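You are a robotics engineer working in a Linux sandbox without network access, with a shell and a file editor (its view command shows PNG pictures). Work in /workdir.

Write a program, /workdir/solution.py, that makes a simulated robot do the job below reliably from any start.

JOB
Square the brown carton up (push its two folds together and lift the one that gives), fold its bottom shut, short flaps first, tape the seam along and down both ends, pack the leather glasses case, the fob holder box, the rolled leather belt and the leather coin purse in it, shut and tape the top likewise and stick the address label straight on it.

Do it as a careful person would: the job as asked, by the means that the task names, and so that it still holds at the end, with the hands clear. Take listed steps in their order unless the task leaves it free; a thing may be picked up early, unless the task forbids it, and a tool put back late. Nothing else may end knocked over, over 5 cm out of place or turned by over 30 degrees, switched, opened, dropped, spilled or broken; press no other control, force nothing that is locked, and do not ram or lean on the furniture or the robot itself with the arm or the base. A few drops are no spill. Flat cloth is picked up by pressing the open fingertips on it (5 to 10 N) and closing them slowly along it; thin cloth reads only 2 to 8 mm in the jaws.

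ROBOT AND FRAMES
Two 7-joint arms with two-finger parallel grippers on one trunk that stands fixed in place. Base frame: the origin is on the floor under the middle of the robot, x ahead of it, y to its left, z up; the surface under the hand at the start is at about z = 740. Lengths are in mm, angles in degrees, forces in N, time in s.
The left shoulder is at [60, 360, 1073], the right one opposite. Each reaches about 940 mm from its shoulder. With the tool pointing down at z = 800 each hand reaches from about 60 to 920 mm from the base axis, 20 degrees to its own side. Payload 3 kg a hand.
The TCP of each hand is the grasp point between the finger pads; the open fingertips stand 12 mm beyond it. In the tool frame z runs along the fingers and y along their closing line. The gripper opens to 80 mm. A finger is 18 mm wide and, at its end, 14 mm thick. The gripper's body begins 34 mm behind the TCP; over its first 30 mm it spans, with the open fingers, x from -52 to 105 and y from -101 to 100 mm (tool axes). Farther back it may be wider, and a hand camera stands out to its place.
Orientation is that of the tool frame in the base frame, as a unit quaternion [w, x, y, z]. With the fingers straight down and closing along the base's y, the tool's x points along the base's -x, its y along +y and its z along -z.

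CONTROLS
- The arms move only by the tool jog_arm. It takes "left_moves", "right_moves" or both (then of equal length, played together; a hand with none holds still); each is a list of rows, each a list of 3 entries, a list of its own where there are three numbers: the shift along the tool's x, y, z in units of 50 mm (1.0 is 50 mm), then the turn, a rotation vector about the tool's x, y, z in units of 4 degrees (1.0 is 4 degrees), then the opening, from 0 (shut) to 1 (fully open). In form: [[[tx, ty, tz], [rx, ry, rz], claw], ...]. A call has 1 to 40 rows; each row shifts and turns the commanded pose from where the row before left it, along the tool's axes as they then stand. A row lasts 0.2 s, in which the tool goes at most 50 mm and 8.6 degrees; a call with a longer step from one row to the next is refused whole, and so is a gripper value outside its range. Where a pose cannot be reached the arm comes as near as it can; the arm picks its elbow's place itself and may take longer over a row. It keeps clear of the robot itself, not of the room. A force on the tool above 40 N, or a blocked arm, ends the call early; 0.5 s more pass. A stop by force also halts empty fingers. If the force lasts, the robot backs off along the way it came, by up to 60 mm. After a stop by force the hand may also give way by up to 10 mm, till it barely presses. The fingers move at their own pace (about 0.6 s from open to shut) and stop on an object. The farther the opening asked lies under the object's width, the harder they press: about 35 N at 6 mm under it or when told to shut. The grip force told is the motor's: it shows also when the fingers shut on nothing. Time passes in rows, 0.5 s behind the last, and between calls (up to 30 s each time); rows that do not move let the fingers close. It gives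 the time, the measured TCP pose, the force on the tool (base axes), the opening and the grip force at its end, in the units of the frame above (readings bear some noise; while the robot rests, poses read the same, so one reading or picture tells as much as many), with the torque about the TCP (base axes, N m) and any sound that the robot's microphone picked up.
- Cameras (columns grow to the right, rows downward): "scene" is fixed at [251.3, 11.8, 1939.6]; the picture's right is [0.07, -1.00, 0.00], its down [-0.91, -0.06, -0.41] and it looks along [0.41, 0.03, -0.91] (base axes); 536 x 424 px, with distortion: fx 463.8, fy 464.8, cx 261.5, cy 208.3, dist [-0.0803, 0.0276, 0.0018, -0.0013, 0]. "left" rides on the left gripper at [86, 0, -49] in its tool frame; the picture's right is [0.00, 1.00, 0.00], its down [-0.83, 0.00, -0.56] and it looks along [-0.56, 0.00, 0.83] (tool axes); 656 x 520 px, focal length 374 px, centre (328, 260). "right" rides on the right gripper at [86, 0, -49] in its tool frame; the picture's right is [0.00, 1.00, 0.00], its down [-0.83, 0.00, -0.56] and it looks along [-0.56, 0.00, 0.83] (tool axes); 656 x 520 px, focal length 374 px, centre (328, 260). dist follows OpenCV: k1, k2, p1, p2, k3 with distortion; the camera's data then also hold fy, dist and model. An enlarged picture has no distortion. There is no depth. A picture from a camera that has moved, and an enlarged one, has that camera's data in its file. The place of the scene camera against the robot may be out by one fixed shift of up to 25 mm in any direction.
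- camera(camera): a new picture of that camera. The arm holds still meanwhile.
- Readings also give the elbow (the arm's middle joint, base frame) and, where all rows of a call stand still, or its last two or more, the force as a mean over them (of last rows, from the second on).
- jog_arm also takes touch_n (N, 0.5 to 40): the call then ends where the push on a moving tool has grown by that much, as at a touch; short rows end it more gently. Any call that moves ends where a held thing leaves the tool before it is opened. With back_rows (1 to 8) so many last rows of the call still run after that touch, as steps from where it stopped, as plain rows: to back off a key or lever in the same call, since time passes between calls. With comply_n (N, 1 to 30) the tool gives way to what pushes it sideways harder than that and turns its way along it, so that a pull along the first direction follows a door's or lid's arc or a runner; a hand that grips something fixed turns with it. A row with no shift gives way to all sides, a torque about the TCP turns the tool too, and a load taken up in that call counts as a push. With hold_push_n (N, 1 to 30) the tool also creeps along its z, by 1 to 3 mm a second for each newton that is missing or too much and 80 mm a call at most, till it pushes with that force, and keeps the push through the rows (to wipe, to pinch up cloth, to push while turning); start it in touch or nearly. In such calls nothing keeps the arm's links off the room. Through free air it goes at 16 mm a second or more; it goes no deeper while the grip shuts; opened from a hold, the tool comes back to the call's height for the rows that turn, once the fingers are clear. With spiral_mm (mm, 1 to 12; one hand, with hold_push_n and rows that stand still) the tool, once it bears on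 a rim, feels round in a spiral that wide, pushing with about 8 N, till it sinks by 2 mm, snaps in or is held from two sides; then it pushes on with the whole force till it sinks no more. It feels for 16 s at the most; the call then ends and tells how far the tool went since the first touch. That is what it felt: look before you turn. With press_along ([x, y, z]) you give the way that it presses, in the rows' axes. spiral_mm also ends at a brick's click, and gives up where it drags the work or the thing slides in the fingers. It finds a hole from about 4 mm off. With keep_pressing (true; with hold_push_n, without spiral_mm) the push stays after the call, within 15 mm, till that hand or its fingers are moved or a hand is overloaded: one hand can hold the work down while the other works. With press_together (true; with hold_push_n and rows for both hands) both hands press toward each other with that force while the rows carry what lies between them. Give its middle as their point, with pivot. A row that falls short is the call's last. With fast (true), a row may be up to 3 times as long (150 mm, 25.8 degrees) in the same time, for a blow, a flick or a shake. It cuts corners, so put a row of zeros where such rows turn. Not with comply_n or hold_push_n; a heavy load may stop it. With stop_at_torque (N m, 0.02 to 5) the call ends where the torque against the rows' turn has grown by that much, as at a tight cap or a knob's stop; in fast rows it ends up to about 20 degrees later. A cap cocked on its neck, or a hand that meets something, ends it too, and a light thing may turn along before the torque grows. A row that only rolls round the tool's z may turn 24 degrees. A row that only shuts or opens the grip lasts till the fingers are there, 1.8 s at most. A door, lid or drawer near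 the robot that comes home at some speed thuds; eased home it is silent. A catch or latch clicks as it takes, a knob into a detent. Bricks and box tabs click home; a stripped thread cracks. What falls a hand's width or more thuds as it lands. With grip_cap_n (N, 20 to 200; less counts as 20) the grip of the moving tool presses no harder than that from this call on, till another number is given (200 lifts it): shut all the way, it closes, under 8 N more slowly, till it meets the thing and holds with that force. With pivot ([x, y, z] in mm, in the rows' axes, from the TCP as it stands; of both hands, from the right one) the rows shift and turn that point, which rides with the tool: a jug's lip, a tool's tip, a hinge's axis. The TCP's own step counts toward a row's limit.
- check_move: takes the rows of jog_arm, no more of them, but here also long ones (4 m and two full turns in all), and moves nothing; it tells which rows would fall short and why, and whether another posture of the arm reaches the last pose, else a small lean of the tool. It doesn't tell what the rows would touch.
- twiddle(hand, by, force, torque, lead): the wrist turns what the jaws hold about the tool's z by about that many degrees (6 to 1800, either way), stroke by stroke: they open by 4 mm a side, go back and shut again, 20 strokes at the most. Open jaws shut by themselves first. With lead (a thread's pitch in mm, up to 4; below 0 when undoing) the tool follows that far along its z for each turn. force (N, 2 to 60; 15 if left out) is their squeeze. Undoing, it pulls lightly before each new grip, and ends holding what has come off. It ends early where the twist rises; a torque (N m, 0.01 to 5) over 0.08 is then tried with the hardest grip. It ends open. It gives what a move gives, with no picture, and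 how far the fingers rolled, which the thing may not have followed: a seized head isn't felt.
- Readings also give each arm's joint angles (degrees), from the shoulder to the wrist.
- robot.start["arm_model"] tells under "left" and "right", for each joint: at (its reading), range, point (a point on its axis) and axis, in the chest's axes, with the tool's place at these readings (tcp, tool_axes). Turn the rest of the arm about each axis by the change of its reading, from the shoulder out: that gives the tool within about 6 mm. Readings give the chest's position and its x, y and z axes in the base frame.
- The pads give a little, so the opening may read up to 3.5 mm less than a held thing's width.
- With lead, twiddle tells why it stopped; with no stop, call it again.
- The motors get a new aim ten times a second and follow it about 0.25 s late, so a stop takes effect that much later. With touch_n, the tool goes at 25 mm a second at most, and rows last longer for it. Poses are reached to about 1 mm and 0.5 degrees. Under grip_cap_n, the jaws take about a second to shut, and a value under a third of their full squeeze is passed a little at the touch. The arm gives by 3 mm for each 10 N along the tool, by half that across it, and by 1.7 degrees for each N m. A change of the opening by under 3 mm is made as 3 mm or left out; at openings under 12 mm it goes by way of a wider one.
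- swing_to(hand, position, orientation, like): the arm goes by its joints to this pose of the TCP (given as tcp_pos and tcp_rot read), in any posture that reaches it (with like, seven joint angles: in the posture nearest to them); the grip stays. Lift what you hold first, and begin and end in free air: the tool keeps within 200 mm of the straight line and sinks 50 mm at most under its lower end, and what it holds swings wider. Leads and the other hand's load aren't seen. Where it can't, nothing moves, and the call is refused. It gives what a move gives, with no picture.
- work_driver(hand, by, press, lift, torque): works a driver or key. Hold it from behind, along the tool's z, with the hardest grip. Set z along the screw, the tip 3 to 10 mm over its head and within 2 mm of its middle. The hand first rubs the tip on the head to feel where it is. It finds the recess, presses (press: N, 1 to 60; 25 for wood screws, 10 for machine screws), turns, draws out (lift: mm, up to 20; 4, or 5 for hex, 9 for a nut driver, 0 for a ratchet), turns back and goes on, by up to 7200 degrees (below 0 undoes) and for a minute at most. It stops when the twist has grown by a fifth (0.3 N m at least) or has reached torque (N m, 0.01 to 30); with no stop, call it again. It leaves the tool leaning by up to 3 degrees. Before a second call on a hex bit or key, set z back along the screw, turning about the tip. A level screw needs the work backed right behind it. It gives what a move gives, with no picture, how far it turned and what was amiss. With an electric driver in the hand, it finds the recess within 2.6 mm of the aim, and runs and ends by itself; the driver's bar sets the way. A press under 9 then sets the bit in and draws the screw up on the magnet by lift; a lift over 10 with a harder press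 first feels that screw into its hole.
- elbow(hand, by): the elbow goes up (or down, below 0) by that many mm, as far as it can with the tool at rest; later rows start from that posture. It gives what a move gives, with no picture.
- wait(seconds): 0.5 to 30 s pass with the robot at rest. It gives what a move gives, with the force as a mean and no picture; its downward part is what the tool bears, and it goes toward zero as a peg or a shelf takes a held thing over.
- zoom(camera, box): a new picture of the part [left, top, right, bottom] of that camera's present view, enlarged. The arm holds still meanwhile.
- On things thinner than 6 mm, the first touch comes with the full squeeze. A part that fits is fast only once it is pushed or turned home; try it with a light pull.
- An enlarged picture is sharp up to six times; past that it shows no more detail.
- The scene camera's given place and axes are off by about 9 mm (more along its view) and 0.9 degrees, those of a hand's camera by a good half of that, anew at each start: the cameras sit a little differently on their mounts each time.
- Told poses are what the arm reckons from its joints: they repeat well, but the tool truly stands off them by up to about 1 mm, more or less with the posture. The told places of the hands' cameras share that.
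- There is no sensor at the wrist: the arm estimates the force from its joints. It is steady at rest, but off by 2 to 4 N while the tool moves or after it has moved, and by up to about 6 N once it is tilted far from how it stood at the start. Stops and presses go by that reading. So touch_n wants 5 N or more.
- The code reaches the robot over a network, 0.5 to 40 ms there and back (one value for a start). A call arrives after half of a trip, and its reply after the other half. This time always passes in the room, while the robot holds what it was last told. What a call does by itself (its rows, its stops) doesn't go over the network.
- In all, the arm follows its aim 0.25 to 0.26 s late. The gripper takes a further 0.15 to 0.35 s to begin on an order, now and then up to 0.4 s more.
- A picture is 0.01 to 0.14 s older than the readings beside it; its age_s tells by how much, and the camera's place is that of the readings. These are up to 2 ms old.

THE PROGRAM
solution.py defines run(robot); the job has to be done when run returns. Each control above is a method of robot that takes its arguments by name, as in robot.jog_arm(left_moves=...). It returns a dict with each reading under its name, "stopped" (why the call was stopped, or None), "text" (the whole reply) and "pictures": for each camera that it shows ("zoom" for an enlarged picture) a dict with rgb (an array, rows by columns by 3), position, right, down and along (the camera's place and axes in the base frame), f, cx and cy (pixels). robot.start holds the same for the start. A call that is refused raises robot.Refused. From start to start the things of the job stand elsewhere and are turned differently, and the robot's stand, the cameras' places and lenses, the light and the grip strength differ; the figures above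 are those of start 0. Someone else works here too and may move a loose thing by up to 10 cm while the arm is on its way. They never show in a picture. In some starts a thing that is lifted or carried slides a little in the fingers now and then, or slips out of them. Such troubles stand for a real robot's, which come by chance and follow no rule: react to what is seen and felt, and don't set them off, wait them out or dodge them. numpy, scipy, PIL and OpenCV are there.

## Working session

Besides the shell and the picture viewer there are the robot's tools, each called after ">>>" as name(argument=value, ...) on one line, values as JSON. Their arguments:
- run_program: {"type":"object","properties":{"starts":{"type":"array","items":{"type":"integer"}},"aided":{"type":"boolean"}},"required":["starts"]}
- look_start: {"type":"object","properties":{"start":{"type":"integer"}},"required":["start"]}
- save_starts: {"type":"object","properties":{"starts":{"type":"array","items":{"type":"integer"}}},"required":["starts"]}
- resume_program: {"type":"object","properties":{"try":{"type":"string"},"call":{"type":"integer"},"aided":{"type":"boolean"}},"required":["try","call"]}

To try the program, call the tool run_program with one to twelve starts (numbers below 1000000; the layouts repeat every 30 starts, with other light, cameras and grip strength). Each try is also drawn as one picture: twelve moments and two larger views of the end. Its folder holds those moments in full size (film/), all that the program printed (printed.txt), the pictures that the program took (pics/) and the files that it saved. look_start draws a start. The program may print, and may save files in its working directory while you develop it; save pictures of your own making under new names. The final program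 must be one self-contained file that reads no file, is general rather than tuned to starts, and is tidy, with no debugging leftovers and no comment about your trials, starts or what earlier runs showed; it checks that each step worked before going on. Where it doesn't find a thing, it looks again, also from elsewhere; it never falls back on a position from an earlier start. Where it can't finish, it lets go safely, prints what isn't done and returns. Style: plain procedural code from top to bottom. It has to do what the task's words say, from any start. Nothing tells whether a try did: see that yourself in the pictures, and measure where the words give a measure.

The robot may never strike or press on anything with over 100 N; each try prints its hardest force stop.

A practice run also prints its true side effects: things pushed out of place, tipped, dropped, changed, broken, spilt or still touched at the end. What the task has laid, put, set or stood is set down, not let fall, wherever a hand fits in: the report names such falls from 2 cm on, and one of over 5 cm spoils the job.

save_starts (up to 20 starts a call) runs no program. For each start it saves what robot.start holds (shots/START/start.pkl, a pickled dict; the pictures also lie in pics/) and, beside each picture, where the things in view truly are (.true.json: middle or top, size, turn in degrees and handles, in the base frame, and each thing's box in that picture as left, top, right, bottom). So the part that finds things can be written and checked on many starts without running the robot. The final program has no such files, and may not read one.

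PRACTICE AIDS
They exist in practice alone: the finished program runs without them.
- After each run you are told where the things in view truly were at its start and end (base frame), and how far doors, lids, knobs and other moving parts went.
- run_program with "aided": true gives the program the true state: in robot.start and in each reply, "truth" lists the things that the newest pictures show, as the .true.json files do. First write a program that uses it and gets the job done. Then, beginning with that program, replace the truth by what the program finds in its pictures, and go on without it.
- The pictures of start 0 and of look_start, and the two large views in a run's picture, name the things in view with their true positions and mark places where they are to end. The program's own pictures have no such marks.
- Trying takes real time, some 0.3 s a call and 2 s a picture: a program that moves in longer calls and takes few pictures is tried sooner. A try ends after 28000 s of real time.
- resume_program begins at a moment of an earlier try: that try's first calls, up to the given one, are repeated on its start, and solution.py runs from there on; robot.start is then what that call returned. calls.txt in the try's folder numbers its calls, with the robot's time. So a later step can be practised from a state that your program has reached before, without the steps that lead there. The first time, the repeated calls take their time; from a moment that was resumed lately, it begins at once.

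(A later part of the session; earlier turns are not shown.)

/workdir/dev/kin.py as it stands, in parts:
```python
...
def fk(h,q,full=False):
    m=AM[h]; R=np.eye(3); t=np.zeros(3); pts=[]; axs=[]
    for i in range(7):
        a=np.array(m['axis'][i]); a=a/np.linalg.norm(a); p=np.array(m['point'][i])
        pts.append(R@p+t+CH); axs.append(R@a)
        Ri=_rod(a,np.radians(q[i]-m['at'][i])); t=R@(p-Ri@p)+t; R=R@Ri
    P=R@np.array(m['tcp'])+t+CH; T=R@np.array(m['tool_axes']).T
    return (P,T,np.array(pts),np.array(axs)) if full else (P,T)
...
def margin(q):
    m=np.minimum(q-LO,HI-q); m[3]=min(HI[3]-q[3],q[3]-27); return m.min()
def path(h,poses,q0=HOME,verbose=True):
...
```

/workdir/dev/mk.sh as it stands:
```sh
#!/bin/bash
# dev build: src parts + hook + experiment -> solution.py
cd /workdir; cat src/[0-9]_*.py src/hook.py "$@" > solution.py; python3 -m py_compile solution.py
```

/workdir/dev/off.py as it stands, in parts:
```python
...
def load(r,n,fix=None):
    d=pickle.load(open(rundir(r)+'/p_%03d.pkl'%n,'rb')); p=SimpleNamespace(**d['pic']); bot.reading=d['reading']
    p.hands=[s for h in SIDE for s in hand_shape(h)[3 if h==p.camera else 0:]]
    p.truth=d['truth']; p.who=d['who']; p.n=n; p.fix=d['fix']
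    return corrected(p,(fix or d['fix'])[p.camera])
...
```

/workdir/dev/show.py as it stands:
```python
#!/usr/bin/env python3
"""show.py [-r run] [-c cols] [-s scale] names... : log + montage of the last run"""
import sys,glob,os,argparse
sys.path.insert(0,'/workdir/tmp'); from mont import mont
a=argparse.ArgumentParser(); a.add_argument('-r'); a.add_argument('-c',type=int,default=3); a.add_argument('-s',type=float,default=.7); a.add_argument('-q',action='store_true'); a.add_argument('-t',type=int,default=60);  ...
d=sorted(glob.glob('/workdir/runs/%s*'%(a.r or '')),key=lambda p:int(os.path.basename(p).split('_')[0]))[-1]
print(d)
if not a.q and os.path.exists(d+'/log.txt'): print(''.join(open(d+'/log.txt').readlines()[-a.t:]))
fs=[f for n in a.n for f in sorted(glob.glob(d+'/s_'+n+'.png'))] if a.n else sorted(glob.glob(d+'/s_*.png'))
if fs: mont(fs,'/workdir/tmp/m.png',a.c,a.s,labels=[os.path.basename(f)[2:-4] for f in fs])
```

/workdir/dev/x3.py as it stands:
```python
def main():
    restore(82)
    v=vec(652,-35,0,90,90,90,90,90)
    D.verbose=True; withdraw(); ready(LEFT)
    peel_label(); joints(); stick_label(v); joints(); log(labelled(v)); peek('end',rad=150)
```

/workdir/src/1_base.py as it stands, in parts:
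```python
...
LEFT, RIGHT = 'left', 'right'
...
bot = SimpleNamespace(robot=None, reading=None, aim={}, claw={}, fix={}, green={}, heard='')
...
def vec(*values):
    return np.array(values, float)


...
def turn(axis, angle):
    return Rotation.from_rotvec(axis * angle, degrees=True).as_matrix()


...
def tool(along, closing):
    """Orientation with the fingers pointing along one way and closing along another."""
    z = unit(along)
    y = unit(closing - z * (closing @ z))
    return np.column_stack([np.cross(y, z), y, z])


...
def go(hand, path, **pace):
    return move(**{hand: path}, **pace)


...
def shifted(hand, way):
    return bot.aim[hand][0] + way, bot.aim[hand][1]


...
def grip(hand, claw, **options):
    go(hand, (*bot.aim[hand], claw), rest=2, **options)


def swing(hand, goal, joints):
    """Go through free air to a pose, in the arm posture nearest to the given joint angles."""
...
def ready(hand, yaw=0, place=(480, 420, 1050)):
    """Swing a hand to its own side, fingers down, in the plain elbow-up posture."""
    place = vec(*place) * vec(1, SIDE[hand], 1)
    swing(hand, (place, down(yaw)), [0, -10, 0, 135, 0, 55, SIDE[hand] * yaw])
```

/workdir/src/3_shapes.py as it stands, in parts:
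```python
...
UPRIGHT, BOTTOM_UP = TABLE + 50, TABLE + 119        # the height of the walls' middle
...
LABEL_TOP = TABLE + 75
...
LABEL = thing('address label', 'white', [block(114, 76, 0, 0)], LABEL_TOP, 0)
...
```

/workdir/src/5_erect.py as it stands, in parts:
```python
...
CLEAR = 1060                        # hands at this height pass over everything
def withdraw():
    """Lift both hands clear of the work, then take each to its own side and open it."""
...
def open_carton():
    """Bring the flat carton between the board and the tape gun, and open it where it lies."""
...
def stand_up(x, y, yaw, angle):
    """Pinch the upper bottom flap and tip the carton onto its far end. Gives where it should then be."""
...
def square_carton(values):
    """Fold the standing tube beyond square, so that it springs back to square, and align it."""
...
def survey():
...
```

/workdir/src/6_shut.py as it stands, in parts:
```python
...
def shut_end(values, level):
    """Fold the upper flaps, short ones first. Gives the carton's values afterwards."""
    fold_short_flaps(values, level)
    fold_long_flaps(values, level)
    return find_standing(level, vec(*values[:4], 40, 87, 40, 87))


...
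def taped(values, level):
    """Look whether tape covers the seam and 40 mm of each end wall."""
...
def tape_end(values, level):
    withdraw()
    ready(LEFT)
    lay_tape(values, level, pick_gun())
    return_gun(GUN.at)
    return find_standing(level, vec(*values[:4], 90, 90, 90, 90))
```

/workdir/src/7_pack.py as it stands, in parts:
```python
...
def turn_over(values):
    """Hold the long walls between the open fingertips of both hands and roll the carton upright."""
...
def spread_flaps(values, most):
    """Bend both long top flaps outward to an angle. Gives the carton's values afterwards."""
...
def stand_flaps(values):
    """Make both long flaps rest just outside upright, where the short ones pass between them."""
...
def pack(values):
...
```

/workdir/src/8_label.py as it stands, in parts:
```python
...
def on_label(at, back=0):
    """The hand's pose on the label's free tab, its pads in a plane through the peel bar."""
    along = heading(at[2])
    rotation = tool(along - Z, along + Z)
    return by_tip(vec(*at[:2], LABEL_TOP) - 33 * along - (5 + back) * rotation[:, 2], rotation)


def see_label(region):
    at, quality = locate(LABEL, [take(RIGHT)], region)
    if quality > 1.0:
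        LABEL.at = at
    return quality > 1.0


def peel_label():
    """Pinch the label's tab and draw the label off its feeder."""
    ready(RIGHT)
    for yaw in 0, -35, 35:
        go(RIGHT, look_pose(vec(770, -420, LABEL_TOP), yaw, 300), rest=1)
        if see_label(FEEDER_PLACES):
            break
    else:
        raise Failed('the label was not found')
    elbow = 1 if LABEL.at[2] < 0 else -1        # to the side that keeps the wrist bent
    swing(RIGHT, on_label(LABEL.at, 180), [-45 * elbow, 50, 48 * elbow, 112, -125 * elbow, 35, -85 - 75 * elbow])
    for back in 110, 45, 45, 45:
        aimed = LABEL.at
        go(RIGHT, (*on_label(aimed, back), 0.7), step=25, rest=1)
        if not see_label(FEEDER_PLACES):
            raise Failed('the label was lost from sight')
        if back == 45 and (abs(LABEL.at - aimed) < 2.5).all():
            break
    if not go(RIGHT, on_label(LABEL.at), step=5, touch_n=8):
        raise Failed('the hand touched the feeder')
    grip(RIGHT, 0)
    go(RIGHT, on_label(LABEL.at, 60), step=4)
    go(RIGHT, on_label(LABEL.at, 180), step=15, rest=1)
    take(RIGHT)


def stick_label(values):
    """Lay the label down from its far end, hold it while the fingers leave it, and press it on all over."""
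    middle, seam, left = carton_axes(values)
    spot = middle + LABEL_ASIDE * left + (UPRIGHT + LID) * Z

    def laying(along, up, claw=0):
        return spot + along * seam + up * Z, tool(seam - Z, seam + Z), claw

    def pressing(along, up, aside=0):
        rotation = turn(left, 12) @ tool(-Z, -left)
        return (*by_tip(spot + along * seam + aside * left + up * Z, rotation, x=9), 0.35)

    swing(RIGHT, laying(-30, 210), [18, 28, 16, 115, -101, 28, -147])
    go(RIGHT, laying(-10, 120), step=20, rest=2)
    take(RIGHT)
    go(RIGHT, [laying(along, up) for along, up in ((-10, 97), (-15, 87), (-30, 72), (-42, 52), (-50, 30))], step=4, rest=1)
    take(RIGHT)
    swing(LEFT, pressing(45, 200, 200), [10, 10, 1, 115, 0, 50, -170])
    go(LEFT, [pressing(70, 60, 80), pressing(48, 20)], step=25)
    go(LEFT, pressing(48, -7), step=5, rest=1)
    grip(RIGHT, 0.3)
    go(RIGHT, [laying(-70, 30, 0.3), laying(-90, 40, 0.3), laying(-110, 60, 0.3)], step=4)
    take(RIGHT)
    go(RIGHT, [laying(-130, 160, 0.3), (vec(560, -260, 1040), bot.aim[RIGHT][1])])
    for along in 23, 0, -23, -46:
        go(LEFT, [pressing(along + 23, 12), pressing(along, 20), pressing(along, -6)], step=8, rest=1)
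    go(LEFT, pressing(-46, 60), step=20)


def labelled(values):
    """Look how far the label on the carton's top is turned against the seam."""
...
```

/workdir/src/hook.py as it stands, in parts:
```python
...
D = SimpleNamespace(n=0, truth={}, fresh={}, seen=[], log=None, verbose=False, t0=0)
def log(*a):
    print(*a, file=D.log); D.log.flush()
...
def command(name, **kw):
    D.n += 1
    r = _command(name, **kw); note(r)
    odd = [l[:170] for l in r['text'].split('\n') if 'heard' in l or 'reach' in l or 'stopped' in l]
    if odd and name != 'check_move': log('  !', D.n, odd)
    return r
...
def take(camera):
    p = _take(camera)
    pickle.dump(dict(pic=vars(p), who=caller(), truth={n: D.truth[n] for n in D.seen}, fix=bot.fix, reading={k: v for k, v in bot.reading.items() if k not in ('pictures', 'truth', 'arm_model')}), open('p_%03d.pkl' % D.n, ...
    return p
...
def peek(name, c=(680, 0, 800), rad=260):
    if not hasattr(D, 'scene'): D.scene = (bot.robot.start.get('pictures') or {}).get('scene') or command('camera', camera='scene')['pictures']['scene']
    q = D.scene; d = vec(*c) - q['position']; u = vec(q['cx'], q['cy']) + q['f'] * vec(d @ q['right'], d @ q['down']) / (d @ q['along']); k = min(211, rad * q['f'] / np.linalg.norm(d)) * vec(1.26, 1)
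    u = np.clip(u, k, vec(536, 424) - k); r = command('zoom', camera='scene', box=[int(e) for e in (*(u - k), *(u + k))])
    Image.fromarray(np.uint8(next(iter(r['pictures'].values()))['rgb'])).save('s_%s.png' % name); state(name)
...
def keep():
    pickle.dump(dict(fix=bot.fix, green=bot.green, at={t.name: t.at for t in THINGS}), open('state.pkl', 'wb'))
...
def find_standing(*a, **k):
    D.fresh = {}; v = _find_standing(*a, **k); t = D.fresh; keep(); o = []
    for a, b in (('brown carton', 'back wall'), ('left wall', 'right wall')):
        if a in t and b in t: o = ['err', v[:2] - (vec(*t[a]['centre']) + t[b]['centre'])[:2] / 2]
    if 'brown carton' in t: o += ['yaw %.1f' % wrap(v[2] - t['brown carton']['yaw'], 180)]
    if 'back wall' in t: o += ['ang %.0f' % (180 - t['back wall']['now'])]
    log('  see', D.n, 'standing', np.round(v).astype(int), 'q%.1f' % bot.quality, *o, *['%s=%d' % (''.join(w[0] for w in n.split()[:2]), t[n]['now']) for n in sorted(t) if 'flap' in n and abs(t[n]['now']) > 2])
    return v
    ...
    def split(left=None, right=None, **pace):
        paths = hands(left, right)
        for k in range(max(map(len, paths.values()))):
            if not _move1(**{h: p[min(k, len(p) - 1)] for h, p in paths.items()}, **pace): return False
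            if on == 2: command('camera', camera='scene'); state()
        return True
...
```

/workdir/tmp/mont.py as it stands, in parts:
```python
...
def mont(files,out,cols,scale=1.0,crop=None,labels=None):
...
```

```bash
cd /workdir; cat > tmp/t1.py <<'E'
exec(open('/workdir/dev/paper.py').read())
import kin
def near(p,R,like):
    f=lambda q:(lambda P,T:np.r_[(p-P),Rotation.from_matrix(R@T.T).as_rotvec()*300,(q-like)*.01])(*kin.fk('right',q))
    return least_squares(f,np.clip(like,kin.LO+1,kin.HI-1),bounds=(kin.LO,kin.HI)).x
for like in ([50,60,-60,110,125,35,-5],[60,70,-70,115,125,45,0]):
  print(like)
  for at in (788,-418,-30),(745,-397,-25),(800,-422,-21),(783,-413,-14),(735,-400,-14),(735,-400,-18),(791,-431,-9),(734,-407,-4),(809,-433,-5),(772,-394,2),(809,-441,8),(732,-425,12),(808,-418,22),(746,-430,35),(740,-457,26):
    q=np.array(like,float); o=[]
    for b in 180,110,45,0:
        q=near(*on_label(vec(*at),b),q); o.append((kin.margin(q),kin.fk('right',q,True)[2][3][1]))
    o=np.array(o); print('  ',at,np.round(q).astype(int),'m%.0f elb %.0f..%.0f'%(o[:,0].min(),o[:,1].min(),o[:,1].max()))
E
python3 tmp/t1.py
```

```text
[50, 60, -60, 110, 125, 35, -5]
   (788, -418, -30) [ 33  56 -30  86 139 -14   0] m15 elb -232..-199
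   (745, -397, -25) [ 50  56 -44 104 136  -1  10] m22 elb -179..-163
   (800, -422, -21) [ 38  57 -38  95 123   0  13] m26 elb -213..-197
   (783, -413, -14) [ 50  61 -51 104 129  15  11] m35 elb -192..-162
   (735, -400, -14) [ 61  61 -57 114 136  19   9] m28 elb -171..-130
   (735, -400, -18) [ 58  59 -54 112 136  12  10] m28 elb -176..-139
   (791, -431, -9) [ 51  65 -57 105 129  25  10] m34 elb -177..-156
   (734, -407, -4) [ 65  68 -65 120 137  36   6] m27 elb -126..-110
   (809, -433, -5) [ 49  66 -58 103 128  29   9] m33 elb -174..-159
   (772, -394, 2) [ 59  66 -62 113 133  37   2] m31 elb -146..-131
   (809, -441, 8) [ 46  65 -60 105 128  43  -4] m34 elb -191..-180
   (732, -425, 12) [ 37  42 -44 118 128  34 -29] m32 elb -371..-252
   (808, -418, 22) [ 42  62 -58 105 123  52 -14] m37 elb -221..-209
   (746, -430, 35) [ 39  56 -58 114 116  64 -30] m43 elb -262..-236
   (740, -457, 26) [ 42  57 -61 116 121  61 -25] m38 elb -239..-222
[60, 70, -70, 115, 125, 45, 0]
   (788, -418, -30) [ 67  90 -71 106 110  28  70] m9 elb -100..-47
   (745, -397, -25) [ 72  83 -67 114 120  25  54] m16 elb -80..-56
   (800, -422, -21) [ 60  80 -65 103 119  24  45] m19 elb -122..-86
   (783, -413, -14) [ 62  76 -65 108 128  28  29] m23 elb -118..-93
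   (735, -400, -14) [ 69  74 -66 117 133  29  25] m25 elb -95..-81
   (735, -400, -18) [ 64  66 -59 114 132  18  21] m32 elb -147..-111
   (791, -431, -9) [ 59  77 -66 108 131  34  21] m22 elb -129..-98
   (734, -407, -4) [ 69  76 -69 121 138  41  13] m23 elb -96..-78
   (809, -433, -5) [ 56  77 -67 105 131  37  18] m22 elb -142..-105
   (772, -394, 2) [ 63  76 -68 114 136  44   9] m23 elb -114..-93
   (809, -441, 8) [ 51  75 -67 106 132  50   2] m24 elb -164..-134
   (732, -425, 12) [ 61  71 -70 123 136  57  -7] m26 elb -129..-112
   (808, -418, 22) [ 47  71 -66 106 128  59 -10] m28 elb -184..-170
   (746, -430, 35) [ 44  64 -65 114 121  71 -26] m35 elb -217..-206
   (740, -457, 26) [ 46  65 -67 117 126  68 -22] m34 elb -194..-192
```

```bash
cd /workdir; python3 - <<'E'
import re
s=open('src/8_label.py').read()
s=s.replace("""    elbow = 1 if LABEL.at[2] < 0 else -1        # to the side that keeps the wrist bent
    swing(RIGHT, on_label(LABEL.at, 180), [-45 * elbow, 50, 48 * elbow, 112, -125 * elbow, 35, -85 - 75 * elbow])
""","""    swing(RIGHT, on_label(LABEL.at, 180), [50, 60, -60, 110, 125, 35, -5])      # the elbow away from the wall
""")
s=s.replace("""    swing(RIGHT, laying(-30, 210), [18, 28, 16, 115, -101, 28, -147])
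""","""    go(RIGHT, (vec(640, -250, 1040), bot.aim[RIGHT][1]), step=25)
    swing(RIGHT, laying(-30, 210), [18, 28, 16, 115, -101, 28, -147])
""")
s=s.replace("turn(left, 12) @ tool(-Z, -left)","turn(left, 15) @ tool(-Z, -left)").replace("pressing(48, 20)], step=25","pressing(52, 14)], step=25")
open('src/8_label.py','w').write(s)
s=open('src/hook.py').read()
s=s.replace("""    if odd and name""","""    if r.get('right_elbow') is not None and r['right_elbow'][1] < -455: log('  ! elbow', D.n, r['right_elbow'])
    if odd and name""")
open('src/hook.py','w').write(s)
E
dev/mk.sh dev/x3.py
```

```text
(no output)
```

>>> resume_program(try="082_start4", call=445, aided=true)

```text
start 4: the program ran to its end; ended at 800 s after 19 calls; force stops 0; side effects: order label is still touched; picture: runs/085_start4/film.png
truly, at the start (base frame, mm): brown carton middle [712.0, 93.0, 742.0], turned -81.0 degrees; leather glasses case middle [825.0, 335.0, 761.0], turned -93.0 degrees; brown carton inside top [670.0, 86.0, 813.0], turned -81.0 degrees; fob holder box middle [730.0, 335.0, 763.0], turned -86.0 degrees; rolled leather belt middle [635.0, 385.0, 760.0], turned 120.0 degrees; leather coin purse middle [638.0, 285.0, 757.0], turned -2.0 degrees; address label middle [773.0, -411.0, 815.0], turned -112.0 degrees; brown carton back bottom flap middle [650.0, -58.0, 751.0], turned to 0.0 degrees (shut 90.0, open 0.0); brown carton right bottom flap middle [659.0, -88.0, 744.0], turned to -0.0 degrees (shut 90.0, open 0.0); brown carton back wall middle [733.0, -46.0, 751.0], turned to 178.0 degrees (shut 90.0, open 0.0); red tape gun middle [725.0, -253.0, 769.0], turned 3.0 degrees; brown carton front bottom flap middle [629.0, 80.0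, 742.0], turned to 0.0 degrees (shut 90.0, open 0.0); brown carton left bottom flap middle [628.0, 110.0, 748.0], turned to 0.0 degrees (shut 90.0, open 0.0); brown carton back top flap middle [816.0, -33.0, 751.0], turned to 0.0 degrees (shut 90.0, open 0.0); brown carton left wall middle [707.0, 122.0, 748.0], turned to 2.0 degrees (shut 90.0, open 0.0)
truly, at the end (base frame, mm): brown carton middle [651.0, 37.0, 790.0], turned 0.0 degrees; address label middle [667.0, -261.0, 999.0], turned -112.0 degrees; brown carton back top flap middle [652.0, -71.0, 838.0], turned to 90.3 degrees (shut 90.0, open 0.0); brown carton back wall middle [652.0, -106.0, 790.0], turned to 90.1 degrees (shut 90.0, open 0.0); red tape gun middle [728.0, -254.0, 769.0], turned 2.0 degrees; brown carton left top flap middle [586.0, -35.0, 834.0], turned to 90.0 degrees (shut 90.0, open 0.0); brown carton right top flap middle [718.0, -34.0, 834.0], turned to 90.0 degrees (shut 90.0, open 0.0); brown carton front top flap middle [652.0, 2.0, 838.0], turned to 90.3 degrees (shut 90.0, open 0.0); brown carton left wall middle [550.0, -35.0, 790.0], turned to 89.9 degrees (shut 90.0, open 0.0); brown carton right wall middle [754.0, -34.0, 790.0], turned to 89.9 degrees (shut 90.0, open 0.0); label feeder middle [797.0, -420.0, 777.0], turned -112.0 degrees; order board middle [730.0, 335.0, 743.0], turned -90.0 degrees
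truly, parts that move: brown carton back bottom flap turns from 90 (shut) to 0 (open) degrees: 0 at the start, 0 to 0 on the way, 0 at the end; brown carton right bottom flap turns from 90 (shut) to 0 (open) degrees: -0 at the start, -0 to -0 on the way, -0 at the end; brown carton back wall turns from 90 (shut) to 0 (open) degrees: 178 at the start, 90.1 to 178 on the way, 90.1 at the end; brown carton front bottom flap turns from 90 (shut) to 0 (open) degrees: 0 at the start, 0 to 0 on the way, 0 at the end; brown carton left bottom flap turns from 90 (shut) to 0 (open) degrees: 0 at the start, 0 to 0 on the way, 0 at the end; brown carton back top flap turns from 90 (shut) to 0 (open) degrees: 0 at the start, 0 to 90.3 on the way, 90.3 at the end; brown carton left wall turns from 90 (shut) to 0 (open) degrees: 2 at the start, 2 to 89.9 on the way, 89.9 at the end; brown carton left top flap turns from 90 (shut) to 0 (open) degrees: 90 at the start, 90 to 90 on the way, 90 at the end
```

```bash
cd /workdir; cat > dev/pics.py <<'E'
#!/usr/bin/env python3
"""pics.py [-r run] [-c cols] [-s scale] [first [last]] : montage of the hand pictures of a run"""
import sys,glob,os,argparse,pickle
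from PIL import Image
sys.path.insert(0,'/workdir/tmp'); from mont import mont
a=argparse.ArgumentParser(); a.add_argument('-r'); a.add_argument('-c',type=int,default=3); a.add_argument('-s',type=float,default=.55); a.add_argument('n',nargs='*',type=int); a=a.parse_args()
d=sorted(glob.glob('/workdir/runs/%s*'%(a.r or '')),key=lambda p:int(os.path.basename(p).split('_')[0]))[-1]
fs=sorted(glob.glob(d+'/p_*.pkl')); num=lambda f:int(f.split('p_')[-1][:-4]); lo,hi=(a.n+[0,9999][len(a.n):])[:2]
fs=[f for f in fs if (lo<=num(f)<=hi if len(a.n)<3 else num(f) in a.n)]; P=[pickle.load(open(f,'rb')) for f in fs]
mont([Image.fromarray(p['pic']['rgb']) for p in P],'/workdir/tmp/m.png',a.c,a.s,labels=['%d %s'%(num(f),p['who']) for f,p in zip(fs,P)])
E
python3 dev/show.py; python3 dev/pics.py
```

```text
/workdir/runs/085_start4
1 withdraw:522 l (464 241 1062) e(1 1 2) F(-0 -0 1) o80 
1 withdraw:522 r (660 -260 1060) e(0 -0 -0) F(1 -2 -0) o80 
4 peel_label:1175 r (718 -420 1033) e(0 0 -0) F(1 1 -0) o80 
  see 5 address label [ 771.9 -410.6  -22.1] q1.7 err [-1.1  0.4 -0.1]
7 peel_label:1183 r (658 -364 905) e(0 0 -0) F(0 0 -2) o56 
  see 8 address label [ 772.5 -410.6  -22.5] q1.7 err [-0.5  0.4 -0.5]
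9 peel_label:1183 r (701 -381 858) e(-0 -0 -1) F(-0 1 -2) o56 
  see 10 address label [ 772.6 -410.8  -22.4] q1.7 err [-0.4  0.2 -0.4]
11 peel_label:1188 r (731 -393 827) e(0 1 0) F(-1 1 -2) o56 
12 peel_label:1190 r (733 -394 835) e(2 -1 8) F(3 -2 15) o0 
13 peel_label:1191 r (692 -377 869) e(1 1 -0) F(-0 1 -2) o0 
14 peel_label:1192 r (614 -345 954) e(0 0 -0) F(-0 1 -2) o0 
  q [ -7 -20  -1 143   0  57  -8] [ 76  32 -61 128 119  -6  19]
16 stick_label:1208 r (640 -249 1040) e(0 1 -0) F(-0 1 -1) o0 [ 50  21 -26 106 132 -33  -4]
FAILED swing_to was refused: it found no way there; nothing moved
  ## 19 fail @651,37,790 y0.0 t90 btf=90 bw=90 ftf=90 ltf=90 rtf=90
real s 29 robot s 800 calls 19
```

View /workdir/tmp/m.png

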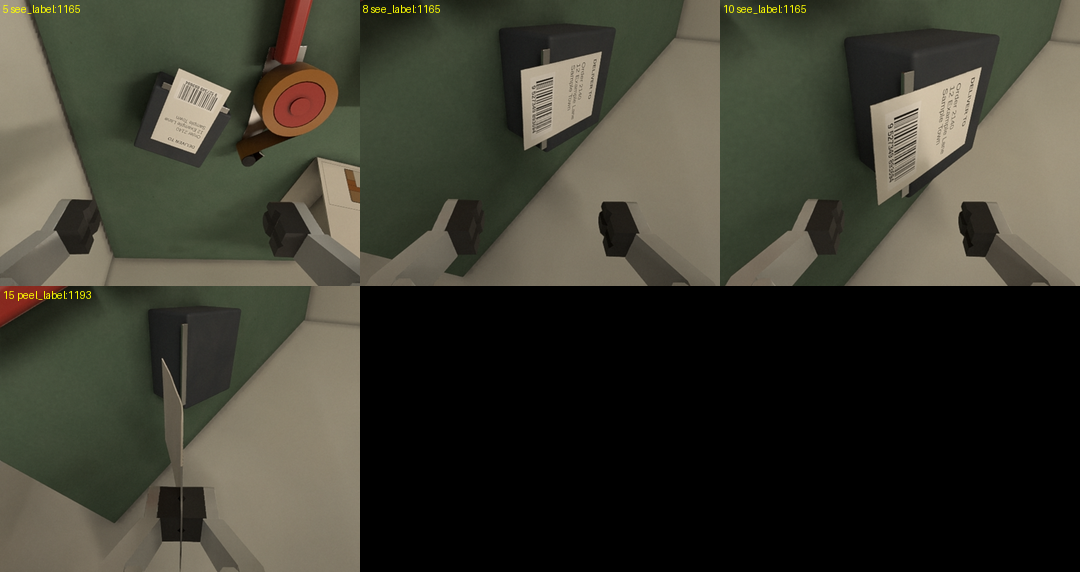

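```bash
cd /workdir; cat dev/e18.py; cat runs/045*/log.txt | cut -c1-200 | head -40
```

```text
def lab(tag):
    t=S.truth['address label']; log('  lab',tag,{k:v for k,v in t.items() if k not in('name','box')},force(R_),S.r['right_opening'])
def main():
    peek('0',(720,-200,800),330)
    t=S.truth['address label']; c=V(*t['centre']); d=rot(Z,t['yaw'])@Y; T=45
    R=frame(d*cosd(T)-Z*sind(T),-(d*sind(T)+Z*cosd(T))); log(R[:,0])
    if R[1,0]>0: R=frame(R[:,2],-R[:,1])
    p=c-d*(57-17)-R[:,2]*12
    go(R_,V(600,-400,1020),DOWN,.45)
    swing(R_,p-R[:,2]*80,R,[0,10,1,125,0,0,90*0]); snap('right','1'); 
    go(R_,p,step=8,tag='at'); snap('right','2'); lab('at'); grip(R_,0,hold=2,tag='g'); snap('right','3'); lab('g')
    for k,dd in enumerate((-d*10+Z*10,-d*20+Z*20,-d*30+Z*30,-d*40+Z*40)):
        shift(R_,dd,step=4,tag='peel',hold=2); snap('right','4_%d'%k); lab(k)
    peek('5',(680,-400,880),200); joints()
  ## 2 0 @702,84,859 y158.0 t90 bbf=89 bw=90 fbf=88 lbf=89 rbf=89
[ 0. -1.  0.]
4 swing r [ 14.  31. -26. 134. -30. -33. -61.] 
6 at r (725 -405 824) e(-1 0 0|0) F(0 2 0) o36
  lab at {'centre': [774.0, -405.0, 815.0], 'size': [76.0, 114.0, 0.0], 'yaw': -90.0, 'tilt': 0, 'foot_top_z': [814.0, 816.0]} [0.1 1.5 0.3] 36.1
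8 g r (725 -405 834) e(-1 0 10|2) F(-5 4 17) o4
  lab g {'centre': [777.0, -405.0, 824.0], 'size': [76.0, 114.0, 0.0], 'yaw': -90.0, 'tilt': 0, 'foot_top_z': [815.0, 833.0]} [-5.1  3.6 17.3] 4.0
10 peel r (718 -405 840) e(3 0 6|1) F(6 2 9) o1
  lab 0 {'centre': [764.0, -405.0, 838.0], 'size': [76.0, 114.0, 0.0], 'yaw': -90.0, 'tilt': 38, 'foot_top_z': [815.0, 860.0]} [5.7 2.2 8.7] 1.3
12 peel r (695 -405 852) e(-0 0 -1|0) F(0 0 2) o0
  lab 1 {'centre': [747.0, -405.0, 833.0], 'size': [76.0, 114.0, 0.0], 'yaw': -90.0, 'tilt': 13, 'foot_top_z': [815.0, 851.0]} [0.  0.3 1.8] 0.2
14 peel r (666 -405 884) e(0 0 0|0) F(1 1 1) o0
  lab 2 {'centre': [712.0, -405.0, 848.0], 'size': [76.0, 114.0, 0.0], 'yaw': -90.0, 'tilt': 36, 'foot_top_z': [815.0, 882.0]} [1.  1.4 1.2] 0.2
16 peel r (625 -405 923) e(-0 0 -0|0) F(2 0 -1) o0
  lab 3 {'centre': [660.0, -405.0, 876.0], 'size': [76.0, 114.0, 0.0], 'yaw': -90.0, 'tilt': 55, 'foot_top_z': [831.0, 922.0]} [ 1.6  0.2 -0.7] 0.2
  ## 18 5 @702,84,859 y158.0 t90 bw=90 fbf=88 rbf=89
  q [-15   4  16 126  -1  51   2] [ 18  20 -30 144 -30 -31 -65]
```

```bash
cd /workdir; python3 - <<'E'
s=open('src/8_label.py').read()
s=s.replace("go(RIGHT, (vec(640, -250, 1040), bot.aim[RIGHT][1]), step=25)","go(RIGHT, (vec(620, -250, CLEAR), tool(-Z, seam)), step=25)")
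s=s.replace("""    grip(RIGHT, 0)
    go(RIGHT, on_label(LABEL.at, 60), step=4)""","""    take(RIGHT)
    grip(RIGHT, 0)
    take(RIGHT)
    go(RIGHT, on_label(LABEL.at, 60), step=4)""")
s=s.replace("vec(*at[:2], LABEL_TOP) - 33 * along","vec(*at[:2], LABEL_TOP + 4) - 33 * along")
open('src/8_label.py','w').write(s)
E
dev/mk.sh dev/x3.py
```

```text
(no output)
```

>>> resume_program(try="082_start4", call=445, aided=true)

```text
start 4: the program ran to its end; ended at 831 s after 32 calls; force stops 0; side effects: order label is still touched; picture: runs/086_start4/film.png
truly, at the start (base frame, mm): brown carton middle [712.0, 93.0, 742.0], turned -81.0 degrees; leather glasses case middle [825.0, 335.0, 761.0], turned -93.0 degrees; brown carton inside top [670.0, 86.0, 813.0], turned -81.0 degrees; fob holder box middle [730.0, 335.0, 763.0], turned -86.0 degrees; rolled leather belt middle [635.0, 385.0, 760.0], turned 120.0 degrees; leather coin purse middle [638.0, 285.0, 757.0], turned -2.0 degrees; address label middle [773.0, -411.0, 815.0], turned -112.0 degrees; brown carton back bottom flap middle [650.0, -58.0, 751.0], turned to 0.0 degrees (shut 90.0, open 0.0); brown carton right bottom flap middle [659.0, -88.0, 744.0], turned to -0.0 degrees (shut 90.0, open 0.0); brown carton back wall middle [733.0, -46.0, 751.0], turned to 178.0 degrees (shut 90.0, open 0.0); red tape gun middle [725.0, -253.0, 769.0], turned 3.0 degrees; brown carton front bottom flap middle [629.0, 80.0, 742.0], turned to 0.0 degrees (shut 90.0, open 0.0); brown carton left bottom flap middle [628.0, 110.0, 748.0], turned to 0.0 degrees (shut 90.0, open 0.0); brown carton back top flap middle [816.0, -33.0, 751.0], turned to 0.0 degrees (shut 90.0, open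 0.0); brown carton left wall middle [707.0, 122.0, 748.0], turned to 2.0 degrees (shut 90.0, open 0.0)
truly, at the end (base frame, mm): brown carton middle [651.0, 37.0, 790.0], turned 0.0 degrees; address label middle [645.0, -7.0, 840.0], turned -90.0 degrees; brown carton front top flap middle [651.0, 2.0, 838.0], turned to 90.3 degrees (shut 90.0, open 0.0); brown carton back top flap middle [652.0, -71.0, 838.0], turned to 90.2 degrees (shut 90.0, open 0.0); brown carton right wall middle [754.0, -34.0, 790.0], turned to 89.9 degrees (shut 90.0, open 0.0); brown carton left top flap middle [586.0, -35.0, 834.0], turned to 89.9 degrees (shut 90.0, open 0.0); brown carton back wall middle [652.0, -106.0, 790.0], turned to 90.1 degrees (shut 90.0, open 0.0); brown carton left bottom flap middle [586.0, -35.0, 745.0], turned to 89.7 degrees (shut 90.0, open 0.0); brown carton left wall middle [550.0, -35.0, 790.0], turned to 89.9 degrees (shut 90.0, open 0.0); red tape gun middle [728.0, -254.0, 769.0], turned 2.0 degrees; carton leaflet middle [1044.0, 41.0, 873.0], turned -105.0 degrees; order board middle [730.0, 335.0, 743.0], turned -90.0 degrees; label feeder middle [796.0, -420.0, 777.0], turned -112.0 degrees
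truly, parts that move: brown carton back bottom flap turns from 90 (shut) to 0 (open) degrees: 0 at the start, 0 to 0 on the way, 0 at the end; brown carton right bottom flap turns from 90 (shut) to 0 (open) degrees: -0 at the start, -0 to -0 on the way, -0 at the end; brown carton back wall turns from 90 (shut) to 0 (open) degrees: 178 at the start, 90.1 to 178 on the way, 90.1 at the end; brown carton front bottom flap turns from 90 (shut) to 0 (open) degrees: 0 at the start, 0 to 0 on the way, 0 at the end; brown carton left bottom flap turns from 90 (shut) to 0 (open) degrees: 0 at the start, 0 to 89.7 on the way, 89.7 at the end; brown carton back top flap turns from 90 (shut) to 0 (open) degrees: 0 at the start, 0 to 90.3 on the way, 90.2 at the end; brown carton left wall turns from 90 (shut) to 0 (open) degrees: 2 at the start, 2 to 89.9 on the way, 89.9 at the end; brown carton left top flap turns from 90 (shut) to 0 (open) degrees: 90 at the start, 89.9 to 90 on the way, 89.9 at the end
```

```bash
cd /workdir; python3 dev/show.py; python3 dev/pics.py 11
```

```text
/workdir/runs/086_start4
1 withdraw:522 l (463 241 1062) e(1 1 2) F(-0 -1 1) o80 
1 withdraw:522 r (660 -260 1060) e(0 -0 0) F(1 -1 0) o80 
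4 peel_label:1175 r (718 -420 1033) e(-0 0 0) F(-0 0 -0) o80 
  see 5 address label [ 772.5 -409.9  -22. ] q1.7 err [-0.5  1.1 -0. ]
7 peel_label:1183 r (659 -364 909) e(1 0 -0) F(-1 -1 -1) o56 
  see 8 address label [ 772.3 -410.8  -22.3] q1.7 err [-0.7  0.2 -0.3]
9 peel_label:1183 r (701 -382 862) e(0 -0 -0) F(0 0 -2) o56 
  see 10 address label [ 772.5 -411.   -22.3] q1.7 err [-0.5  0.  -0.3]
11 peel_label:1188 r (730 -393 831) e(-1 1 0) F(-0 0 -2) o56 
13 peel_label:1191 r (733 -394 837) e(2 -1 6) F(5 -2 9) o0 
15 peel_label:1193 r (691 -377 874) e(-0 1 0) F(0 1 -2) o0 
16 peel_label:1194 r (613 -345 959) e(-1 1 0) F(0 1 -2) o0 
  q [ -6 -20  -2 143  -1  57  -8] [ 76  31 -61 129 118  -6  20]
18 stick_label:1210 r (619 -249 1062) e(-1 1 2) F(0 -0 1) o0 
20 stick_label:1212 r (643 -6 960) e(1 1 -0) F(-0 2 -0) o0 
22 stick_label:1214 r (602 -7 870) e(0 0 0) F(-1 2 -0) o0 
25 stick_label:1217 l (699 -6 868) e(0 0 0) F(2 -0 1) o28 
26 stick_label:1218 l (696 -7 855) e(1 0 8) F(-0 0 15) o28 
27 stick_label:1219 r (602 -7 871) e(0 0 1) F(-1 2 -2) o24 
28 stick_label:1220 r (542 -7 900) e(0 0 0) F(0 1 -1) o24 
  ! 30 ['right hand out of reach, approached as far as the arm can: row 2 (row 2: the arm would meet the other arm; short by 17.0 mm and 0.0 degrees)']
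  FAIL stick_label:1222 [   9   12   30  130  -91   31 -154] [532.5  -7.1 951. ] F [ 0.4  0.6 -1.8]
FAILED a pose was out of reach
  ## 32 fail @651,37,790 y0.0 t90 btf=90 bw=90 ftf=90 lbf=89 ltf=89
real s 86 robot s 831 calls 32
```

View /workdir/tmp/m.png

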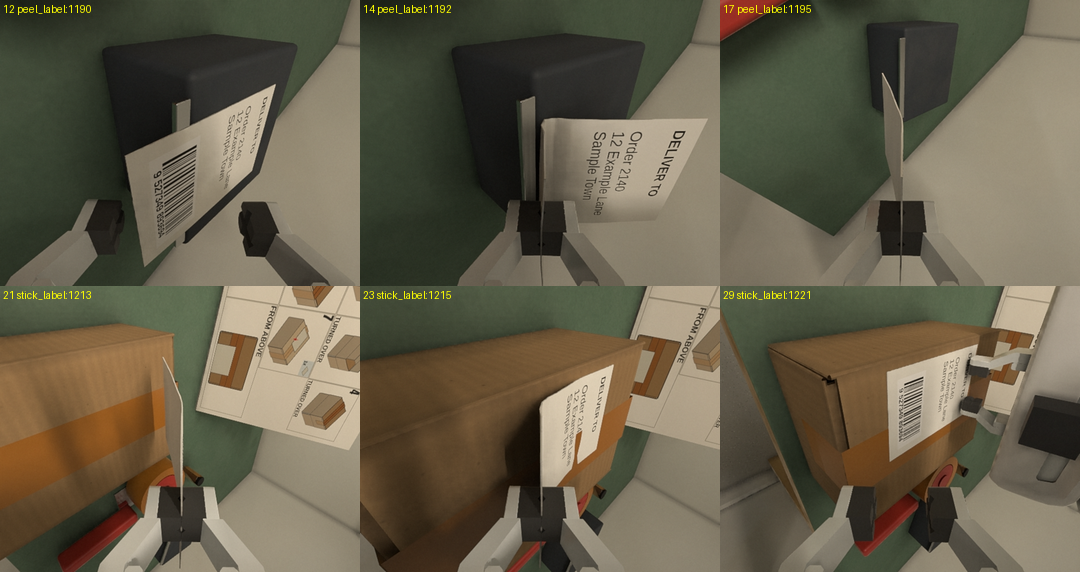

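```bash
cd /workdir; python3 - <<'E'
s=open('src/8_label.py').read()
s=s.replace("""    go(RIGHT, [laying(-130, 160, 0.3), (vec(560, -260, 1040), bot.aim[RIGHT][1])])""","""    go(RIGHT, [shifted(RIGHT, 20 * Z - 90 * left), shifted(RIGHT, 120 * Z - 260 * left)])""")
s=s.replace("""    take(RIGHT)
    grip(RIGHT, 0)
    take(RIGHT)
""","""    grip(RIGHT, 0)
""")
s=s.replace("LABEL_TOP + 4","LABEL_TOP + 7").replace("return spot + along * seam + up * Z, tool(seam","return spot + (along + 6) * seam + up * Z, tool(seam")
open('src/8_label.py','w').write(s)
E
dev/mk.sh dev/x3.py
```

```text
(no output)
```

>>> resume_program(try="082_start4", call=445, aided=true)

```text
start 4: the program ran to its end; ended at 855 s after 39 calls; force stops 0; side effects: none; picture: runs/087_start4/film.png
truly, at the start (base frame, mm): brown carton middle [712.0, 93.0, 742.0], turned -81.0 degrees; leather glasses case middle [825.0, 335.0, 761.0], turned -93.0 degrees; brown carton inside top [670.0, 86.0, 813.0], turned -81.0 degrees; fob holder box middle [730.0, 335.0, 763.0], turned -86.0 degrees; rolled leather belt middle [635.0, 385.0, 760.0], turned 120.0 degrees; leather coin purse middle [638.0, 285.0, 757.0], turned -2.0 degrees; address label middle [773.0, -411.0, 815.0], turned -112.0 degrees; brown carton back bottom flap middle [650.0, -58.0, 751.0], turned to 0.0 degrees (shut 90.0, open 0.0); brown carton right bottom flap middle [659.0, -88.0, 744.0], turned to -0.0 degrees (shut 90.0, open 0.0); brown carton back wall middle [733.0, -46.0, 751.0], turned to 178.0 degrees (shut 90.0, open 0.0); red tape gun middle [725.0, -253.0, 769.0], turned 3.0 degrees; brown carton front bottom flap middle [629.0, 80.0, 742.0], turned to 0.0 degrees (shut 90.0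, open 0.0); brown carton left bottom flap middle [628.0, 110.0, 748.0], turned to 0.0 degrees (shut 90.0, open 0.0); brown carton back top flap middle [816.0, -33.0, 751.0], turned to 0.0 degrees (shut 90.0, open 0.0); brown carton left wall middle [707.0, 122.0, 748.0], turned to 2.0 degrees (shut 90.0, open 0.0)
truly, at the end (base frame, mm): brown carton middle [651.0, 36.0, 790.0], turned 0.0 degrees; address label middle [652.0, -7.0, 840.0], turned -90.0 degrees; brown carton front top flap middle [652.0, 1.0, 838.0], turned to 90.3 degrees (shut 90.0, open 0.0); brown carton back top flap middle [652.0, -72.0, 838.0], turned to 90.2 degrees (shut 90.0, open 0.0); brown carton left top flap middle [586.0, -36.0, 834.0], turned to 89.9 degrees (shut 90.0, open 0.0); brown carton right top flap middle [718.0, -35.0, 834.0], turned to 89.9 degrees (shut 90.0, open 0.0); brown carton back wall middle [652.0, -107.0, 790.0], turned to 90.1 degrees (shut 90.0, open 0.0); brown carton left wall middle [550.0, -36.0, 790.0], turned to 89.9 degrees (shut 90.0, open 0.0); brown carton right wall middle [754.0, -35.0, 790.0], turned to 89.9 degrees (shut 90.0, open 0.0); brown carton front bottom flap middle [652.0, 1.0, 742.0], turned to 90.0 degrees (shut 90.0, open 0.0); red tape gun middle [728.0, -254.0, 769.0], turned 2.0 degrees; label feeder middle [796.0, -420.0, 777.0], turned -112.0 degrees; carton leaflet middle [1044.0, 41.0, 873.0], turned -105.0 degrees
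truly, parts that move: brown carton back bottom flap turns from 90 (shut) to 0 (open) degrees: 0 at the start, 0 to 0 on the way, 0 at the end; brown carton right bottom flap turns from 90 (shut) to 0 (open) degrees: -0 at the start, -0 to -0 on the way, -0 at the end; brown carton back wall turns from 90 (shut) to 0 (open) degrees: 178 at the start, 90.1 to 178 on the way, 90.1 at the end; brown carton front bottom flap turns from 90 (shut) to 0 (open) degrees: 0 at the start, 0 to 90 on the way, 90 at the end; brown carton left bottom flap turns from 90 (shut) to 0 (open) degrees: 0 at the start, 0 to 89.7 on the way, 89.7 at the end; brown carton back top flap turns from 90 (shut) to 0 (open) degrees: 0 at the start, 0 to 90.3 on the way, 90.2 at the end; brown carton left wall turns from 90 (shut) to 0 (open) degrees: 2 at the start, 2 to 89.9 on the way, 89.9 at the end; brown carton left top flap turns from 90 (shut) to 0 (open) degrees: 90 at the start, 89.9 to 90 on the way, 89.9 at the end
```

```bash
cd /workdir; python3 dev/show.py -t 28; python3 dev/pics.py 11
```

```text
/workdir/runs/087_start4
9 peel_label:1183 r (702 -382 865) e(0 -0 -1) F(1 0 -2) o56 
  see 10 address label [ 772.6 -411.1  -22.2] q1.7 err [-0.4 -0.1 -0.2]
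11 peel_label:1188 r (731 -394 834) e(-0 1 0) F(-1 0 -1) o56 
12 peel_label:1190 r (732 -394 838) e(1 0 3) F(3 -1 4) o0 
13 peel_label:1191 r (692 -378 877) e(-0 0 0) F(-0 2 -2) o0 
14 peel_label:1192 r (614 -346 961) e(0 0 -1) F(1 1 -2) o0 
  q [ -7 -20  -1 143  -1  57  -8] [ 76  31 -61 129 117  -6  20]
16 stick_label:1208 r (620 -249 1060) e(0 1 0) F(0 0 0) o0 
18 stick_label:1210 r (648 -7 960) e(0 0 -0) F(-1 2 -0) o0 
20 stick_label:1212 r (609 -7 870) e(1 0 0) F(-0 1 -1) o0 
23 stick_label:1215 l (698 -7 868) e(-1 0 0) F(2 1 1) o28 
24 stick_label:1216 l (695 -7 855) e(1 0 8) F(-1 1 15) o28 
25 stick_label:1217 r (608 -6 871) e(0 1 1) F(-1 2 -2) o24 
26 stick_label:1218 r (549 -7 900) e(1 0 0) F(1 1 -1) o24 
28 stick_label:1220 r (548 -268 1020) e(0 -0 0) F(-0 2 -0) o24 
29 stick_label:1222 l (669 -7 855) e(-0 -0 7) F(-4 2 15) o29 
30 stick_label:1222 l (646 -7 855) e(-1 0 7) F(-4 5 15) o28 
31 stick_label:1222 l (622 -7 855) e(-1 0 7) F(-4 4 15) o28 
32 stick_label:1222 l (599 -7 855) e(-1 0 7) F(-3 4 17) o28 
33 stick_label:1223 l (598 -7 913) e(-2 0 -1) F(1 -1 -2) o28 
  q [  19   36   16   90   -1   68 -146] [ -10   -9   11  144 -106    0 -162]
34 withdraw:522 l (598 240 1059) e(-3 0 -1) F(2 -2 -0) o80 
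34 withdraw:522 r (549 -267 1060) e(1 0 -0) F(1 1 0) o80 [  -8  -16    9  152  -66   -1 -202]
36 labelled:1231 l (651 -36 1025) e(0 -1 -0) F(0 1 -0) o80 
  see 37 address label [652.6  -6.1  -0.2] q1.8 err [ 0.6  0.9 -0.2]
True
  ## 39 end @651,36,790 y0.0 t90 btf=90 bw=90 fbf=90 ftf=90 lbf=89 ltf=89 rtf=89
real s 95 robot s 855 calls 39
```

View /workdir/tmp/m.png

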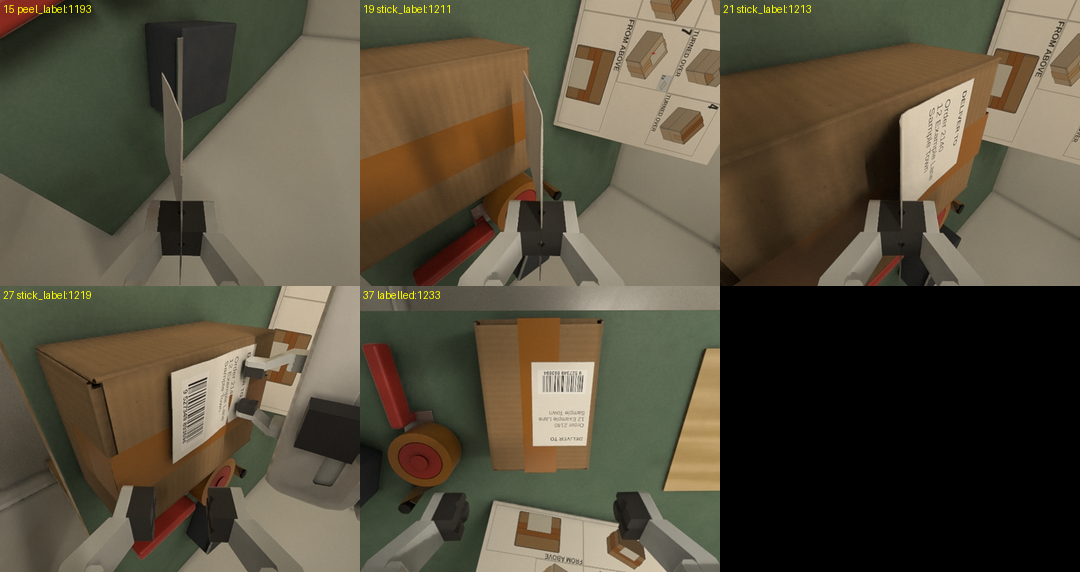

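```bash
cd /workdir; for r in 070 072 073 076 082; do echo "== $r"; sed -n '/^def main/,$p' runs/${r}_*/solution.py; done
```

```text
== 070
def main():
    restore(68); D.verbose=True
    v=vec(657,-36,2,90,90,90,90,90)
    withdraw(); ready(LEFT)
    v=turn_over(v); peek('flipped')
    v=find_standing(UPRIGHT,v)
    spread_flaps(v); v=find_standing(UPRIGHT,vec(*v[:4],-60,0,-60,0))
    ready(RIGHT); ready(LEFT)
    pack(v); peek('packed')
    v=find_standing(UPRIGHT,v)
    raise_flaps(v); v=find_standing(UPRIGHT,vec(*v[:4],0,0,0,0))
== 072
def main():
    restore(70); D.verbose=True
    v=vec(649,-36,0,90,-57,1,-58,0)
    pack(v); peek('packed')
    v=find_standing(UPRIGHT,v)
    raise_flaps(v); v=find_standing(UPRIGHT,vec(*v[:4],0,0,0,0))
    v=shut_end(v,UPRIGHT); peek('shut')
    v=tape_end(v,UPRIGHT); peek('taped')
== 073
def main():
    restore(72); D.verbose=True
    v=vec(651,-34,0,90,-57,1,-58,0)
    grip(LEFT, 1, grip_cap_n=200)
    v=stand_flaps(v)
    v=shut_end(v,UPRIGHT); peek('shut')
    v=tape_end(v,UPRIGHT); peek('taped')
== 076
def main():
    restore(72)
    v=vec(651,-35,1,90,-1,1,-3,0)
    stepwise(2)
    fold_short_flaps(v,UPRIGHT); stepwise(0); D.verbose=True; fold_long_flaps(v,UPRIGHT)
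    v=find_standing(UPRIGHT, vec(*v[:4], 40, 87, 40, 87))
    v=tape_end(v,UPRIGHT); peek('taped')
== 082
def main():
    restore(72)
    v=vec(651,-35,0,90,32,89,32,89)
    D.verbose=True
    v=tape_end(v,UPRIGHT); D.verbose=False; joints(); taped(v,UPRIGHT)
```

```bash
cd /workdir; cat > dev/x4.py <<'E'
def main():
    survey(); keep()
    v=stand_up(*open_carton())
    v=square_carton(v)
    v=shut_end(v,BOTTOM_UP); peek('1shut')
    v=tape_end(v,BOTTOM_UP); taped(v,BOTTOM_UP)
    withdraw(); ready(LEFT)
    v=find_standing(UPRIGHT,turn_over(v))
    v=spread_flaps(v,-122)
    ready(RIGHT); ready(LEFT)
    pack(v); peek('2packed',rad=200)
    v=stand_flaps(find_standing(UPRIGHT,v))
    v=shut_end(v,UPRIGHT); peek('3shut',rad=200)
    v=tape_end(v,UPRIGHT); taped(v,UPRIGHT)
    withdraw(); ready(LEFT)
    peel_label(); stick_label(v); log(labelled(v)); peek('4end',rad=150)
E
dev/mk.sh dev/x4.py
```

```text
(no output)
```

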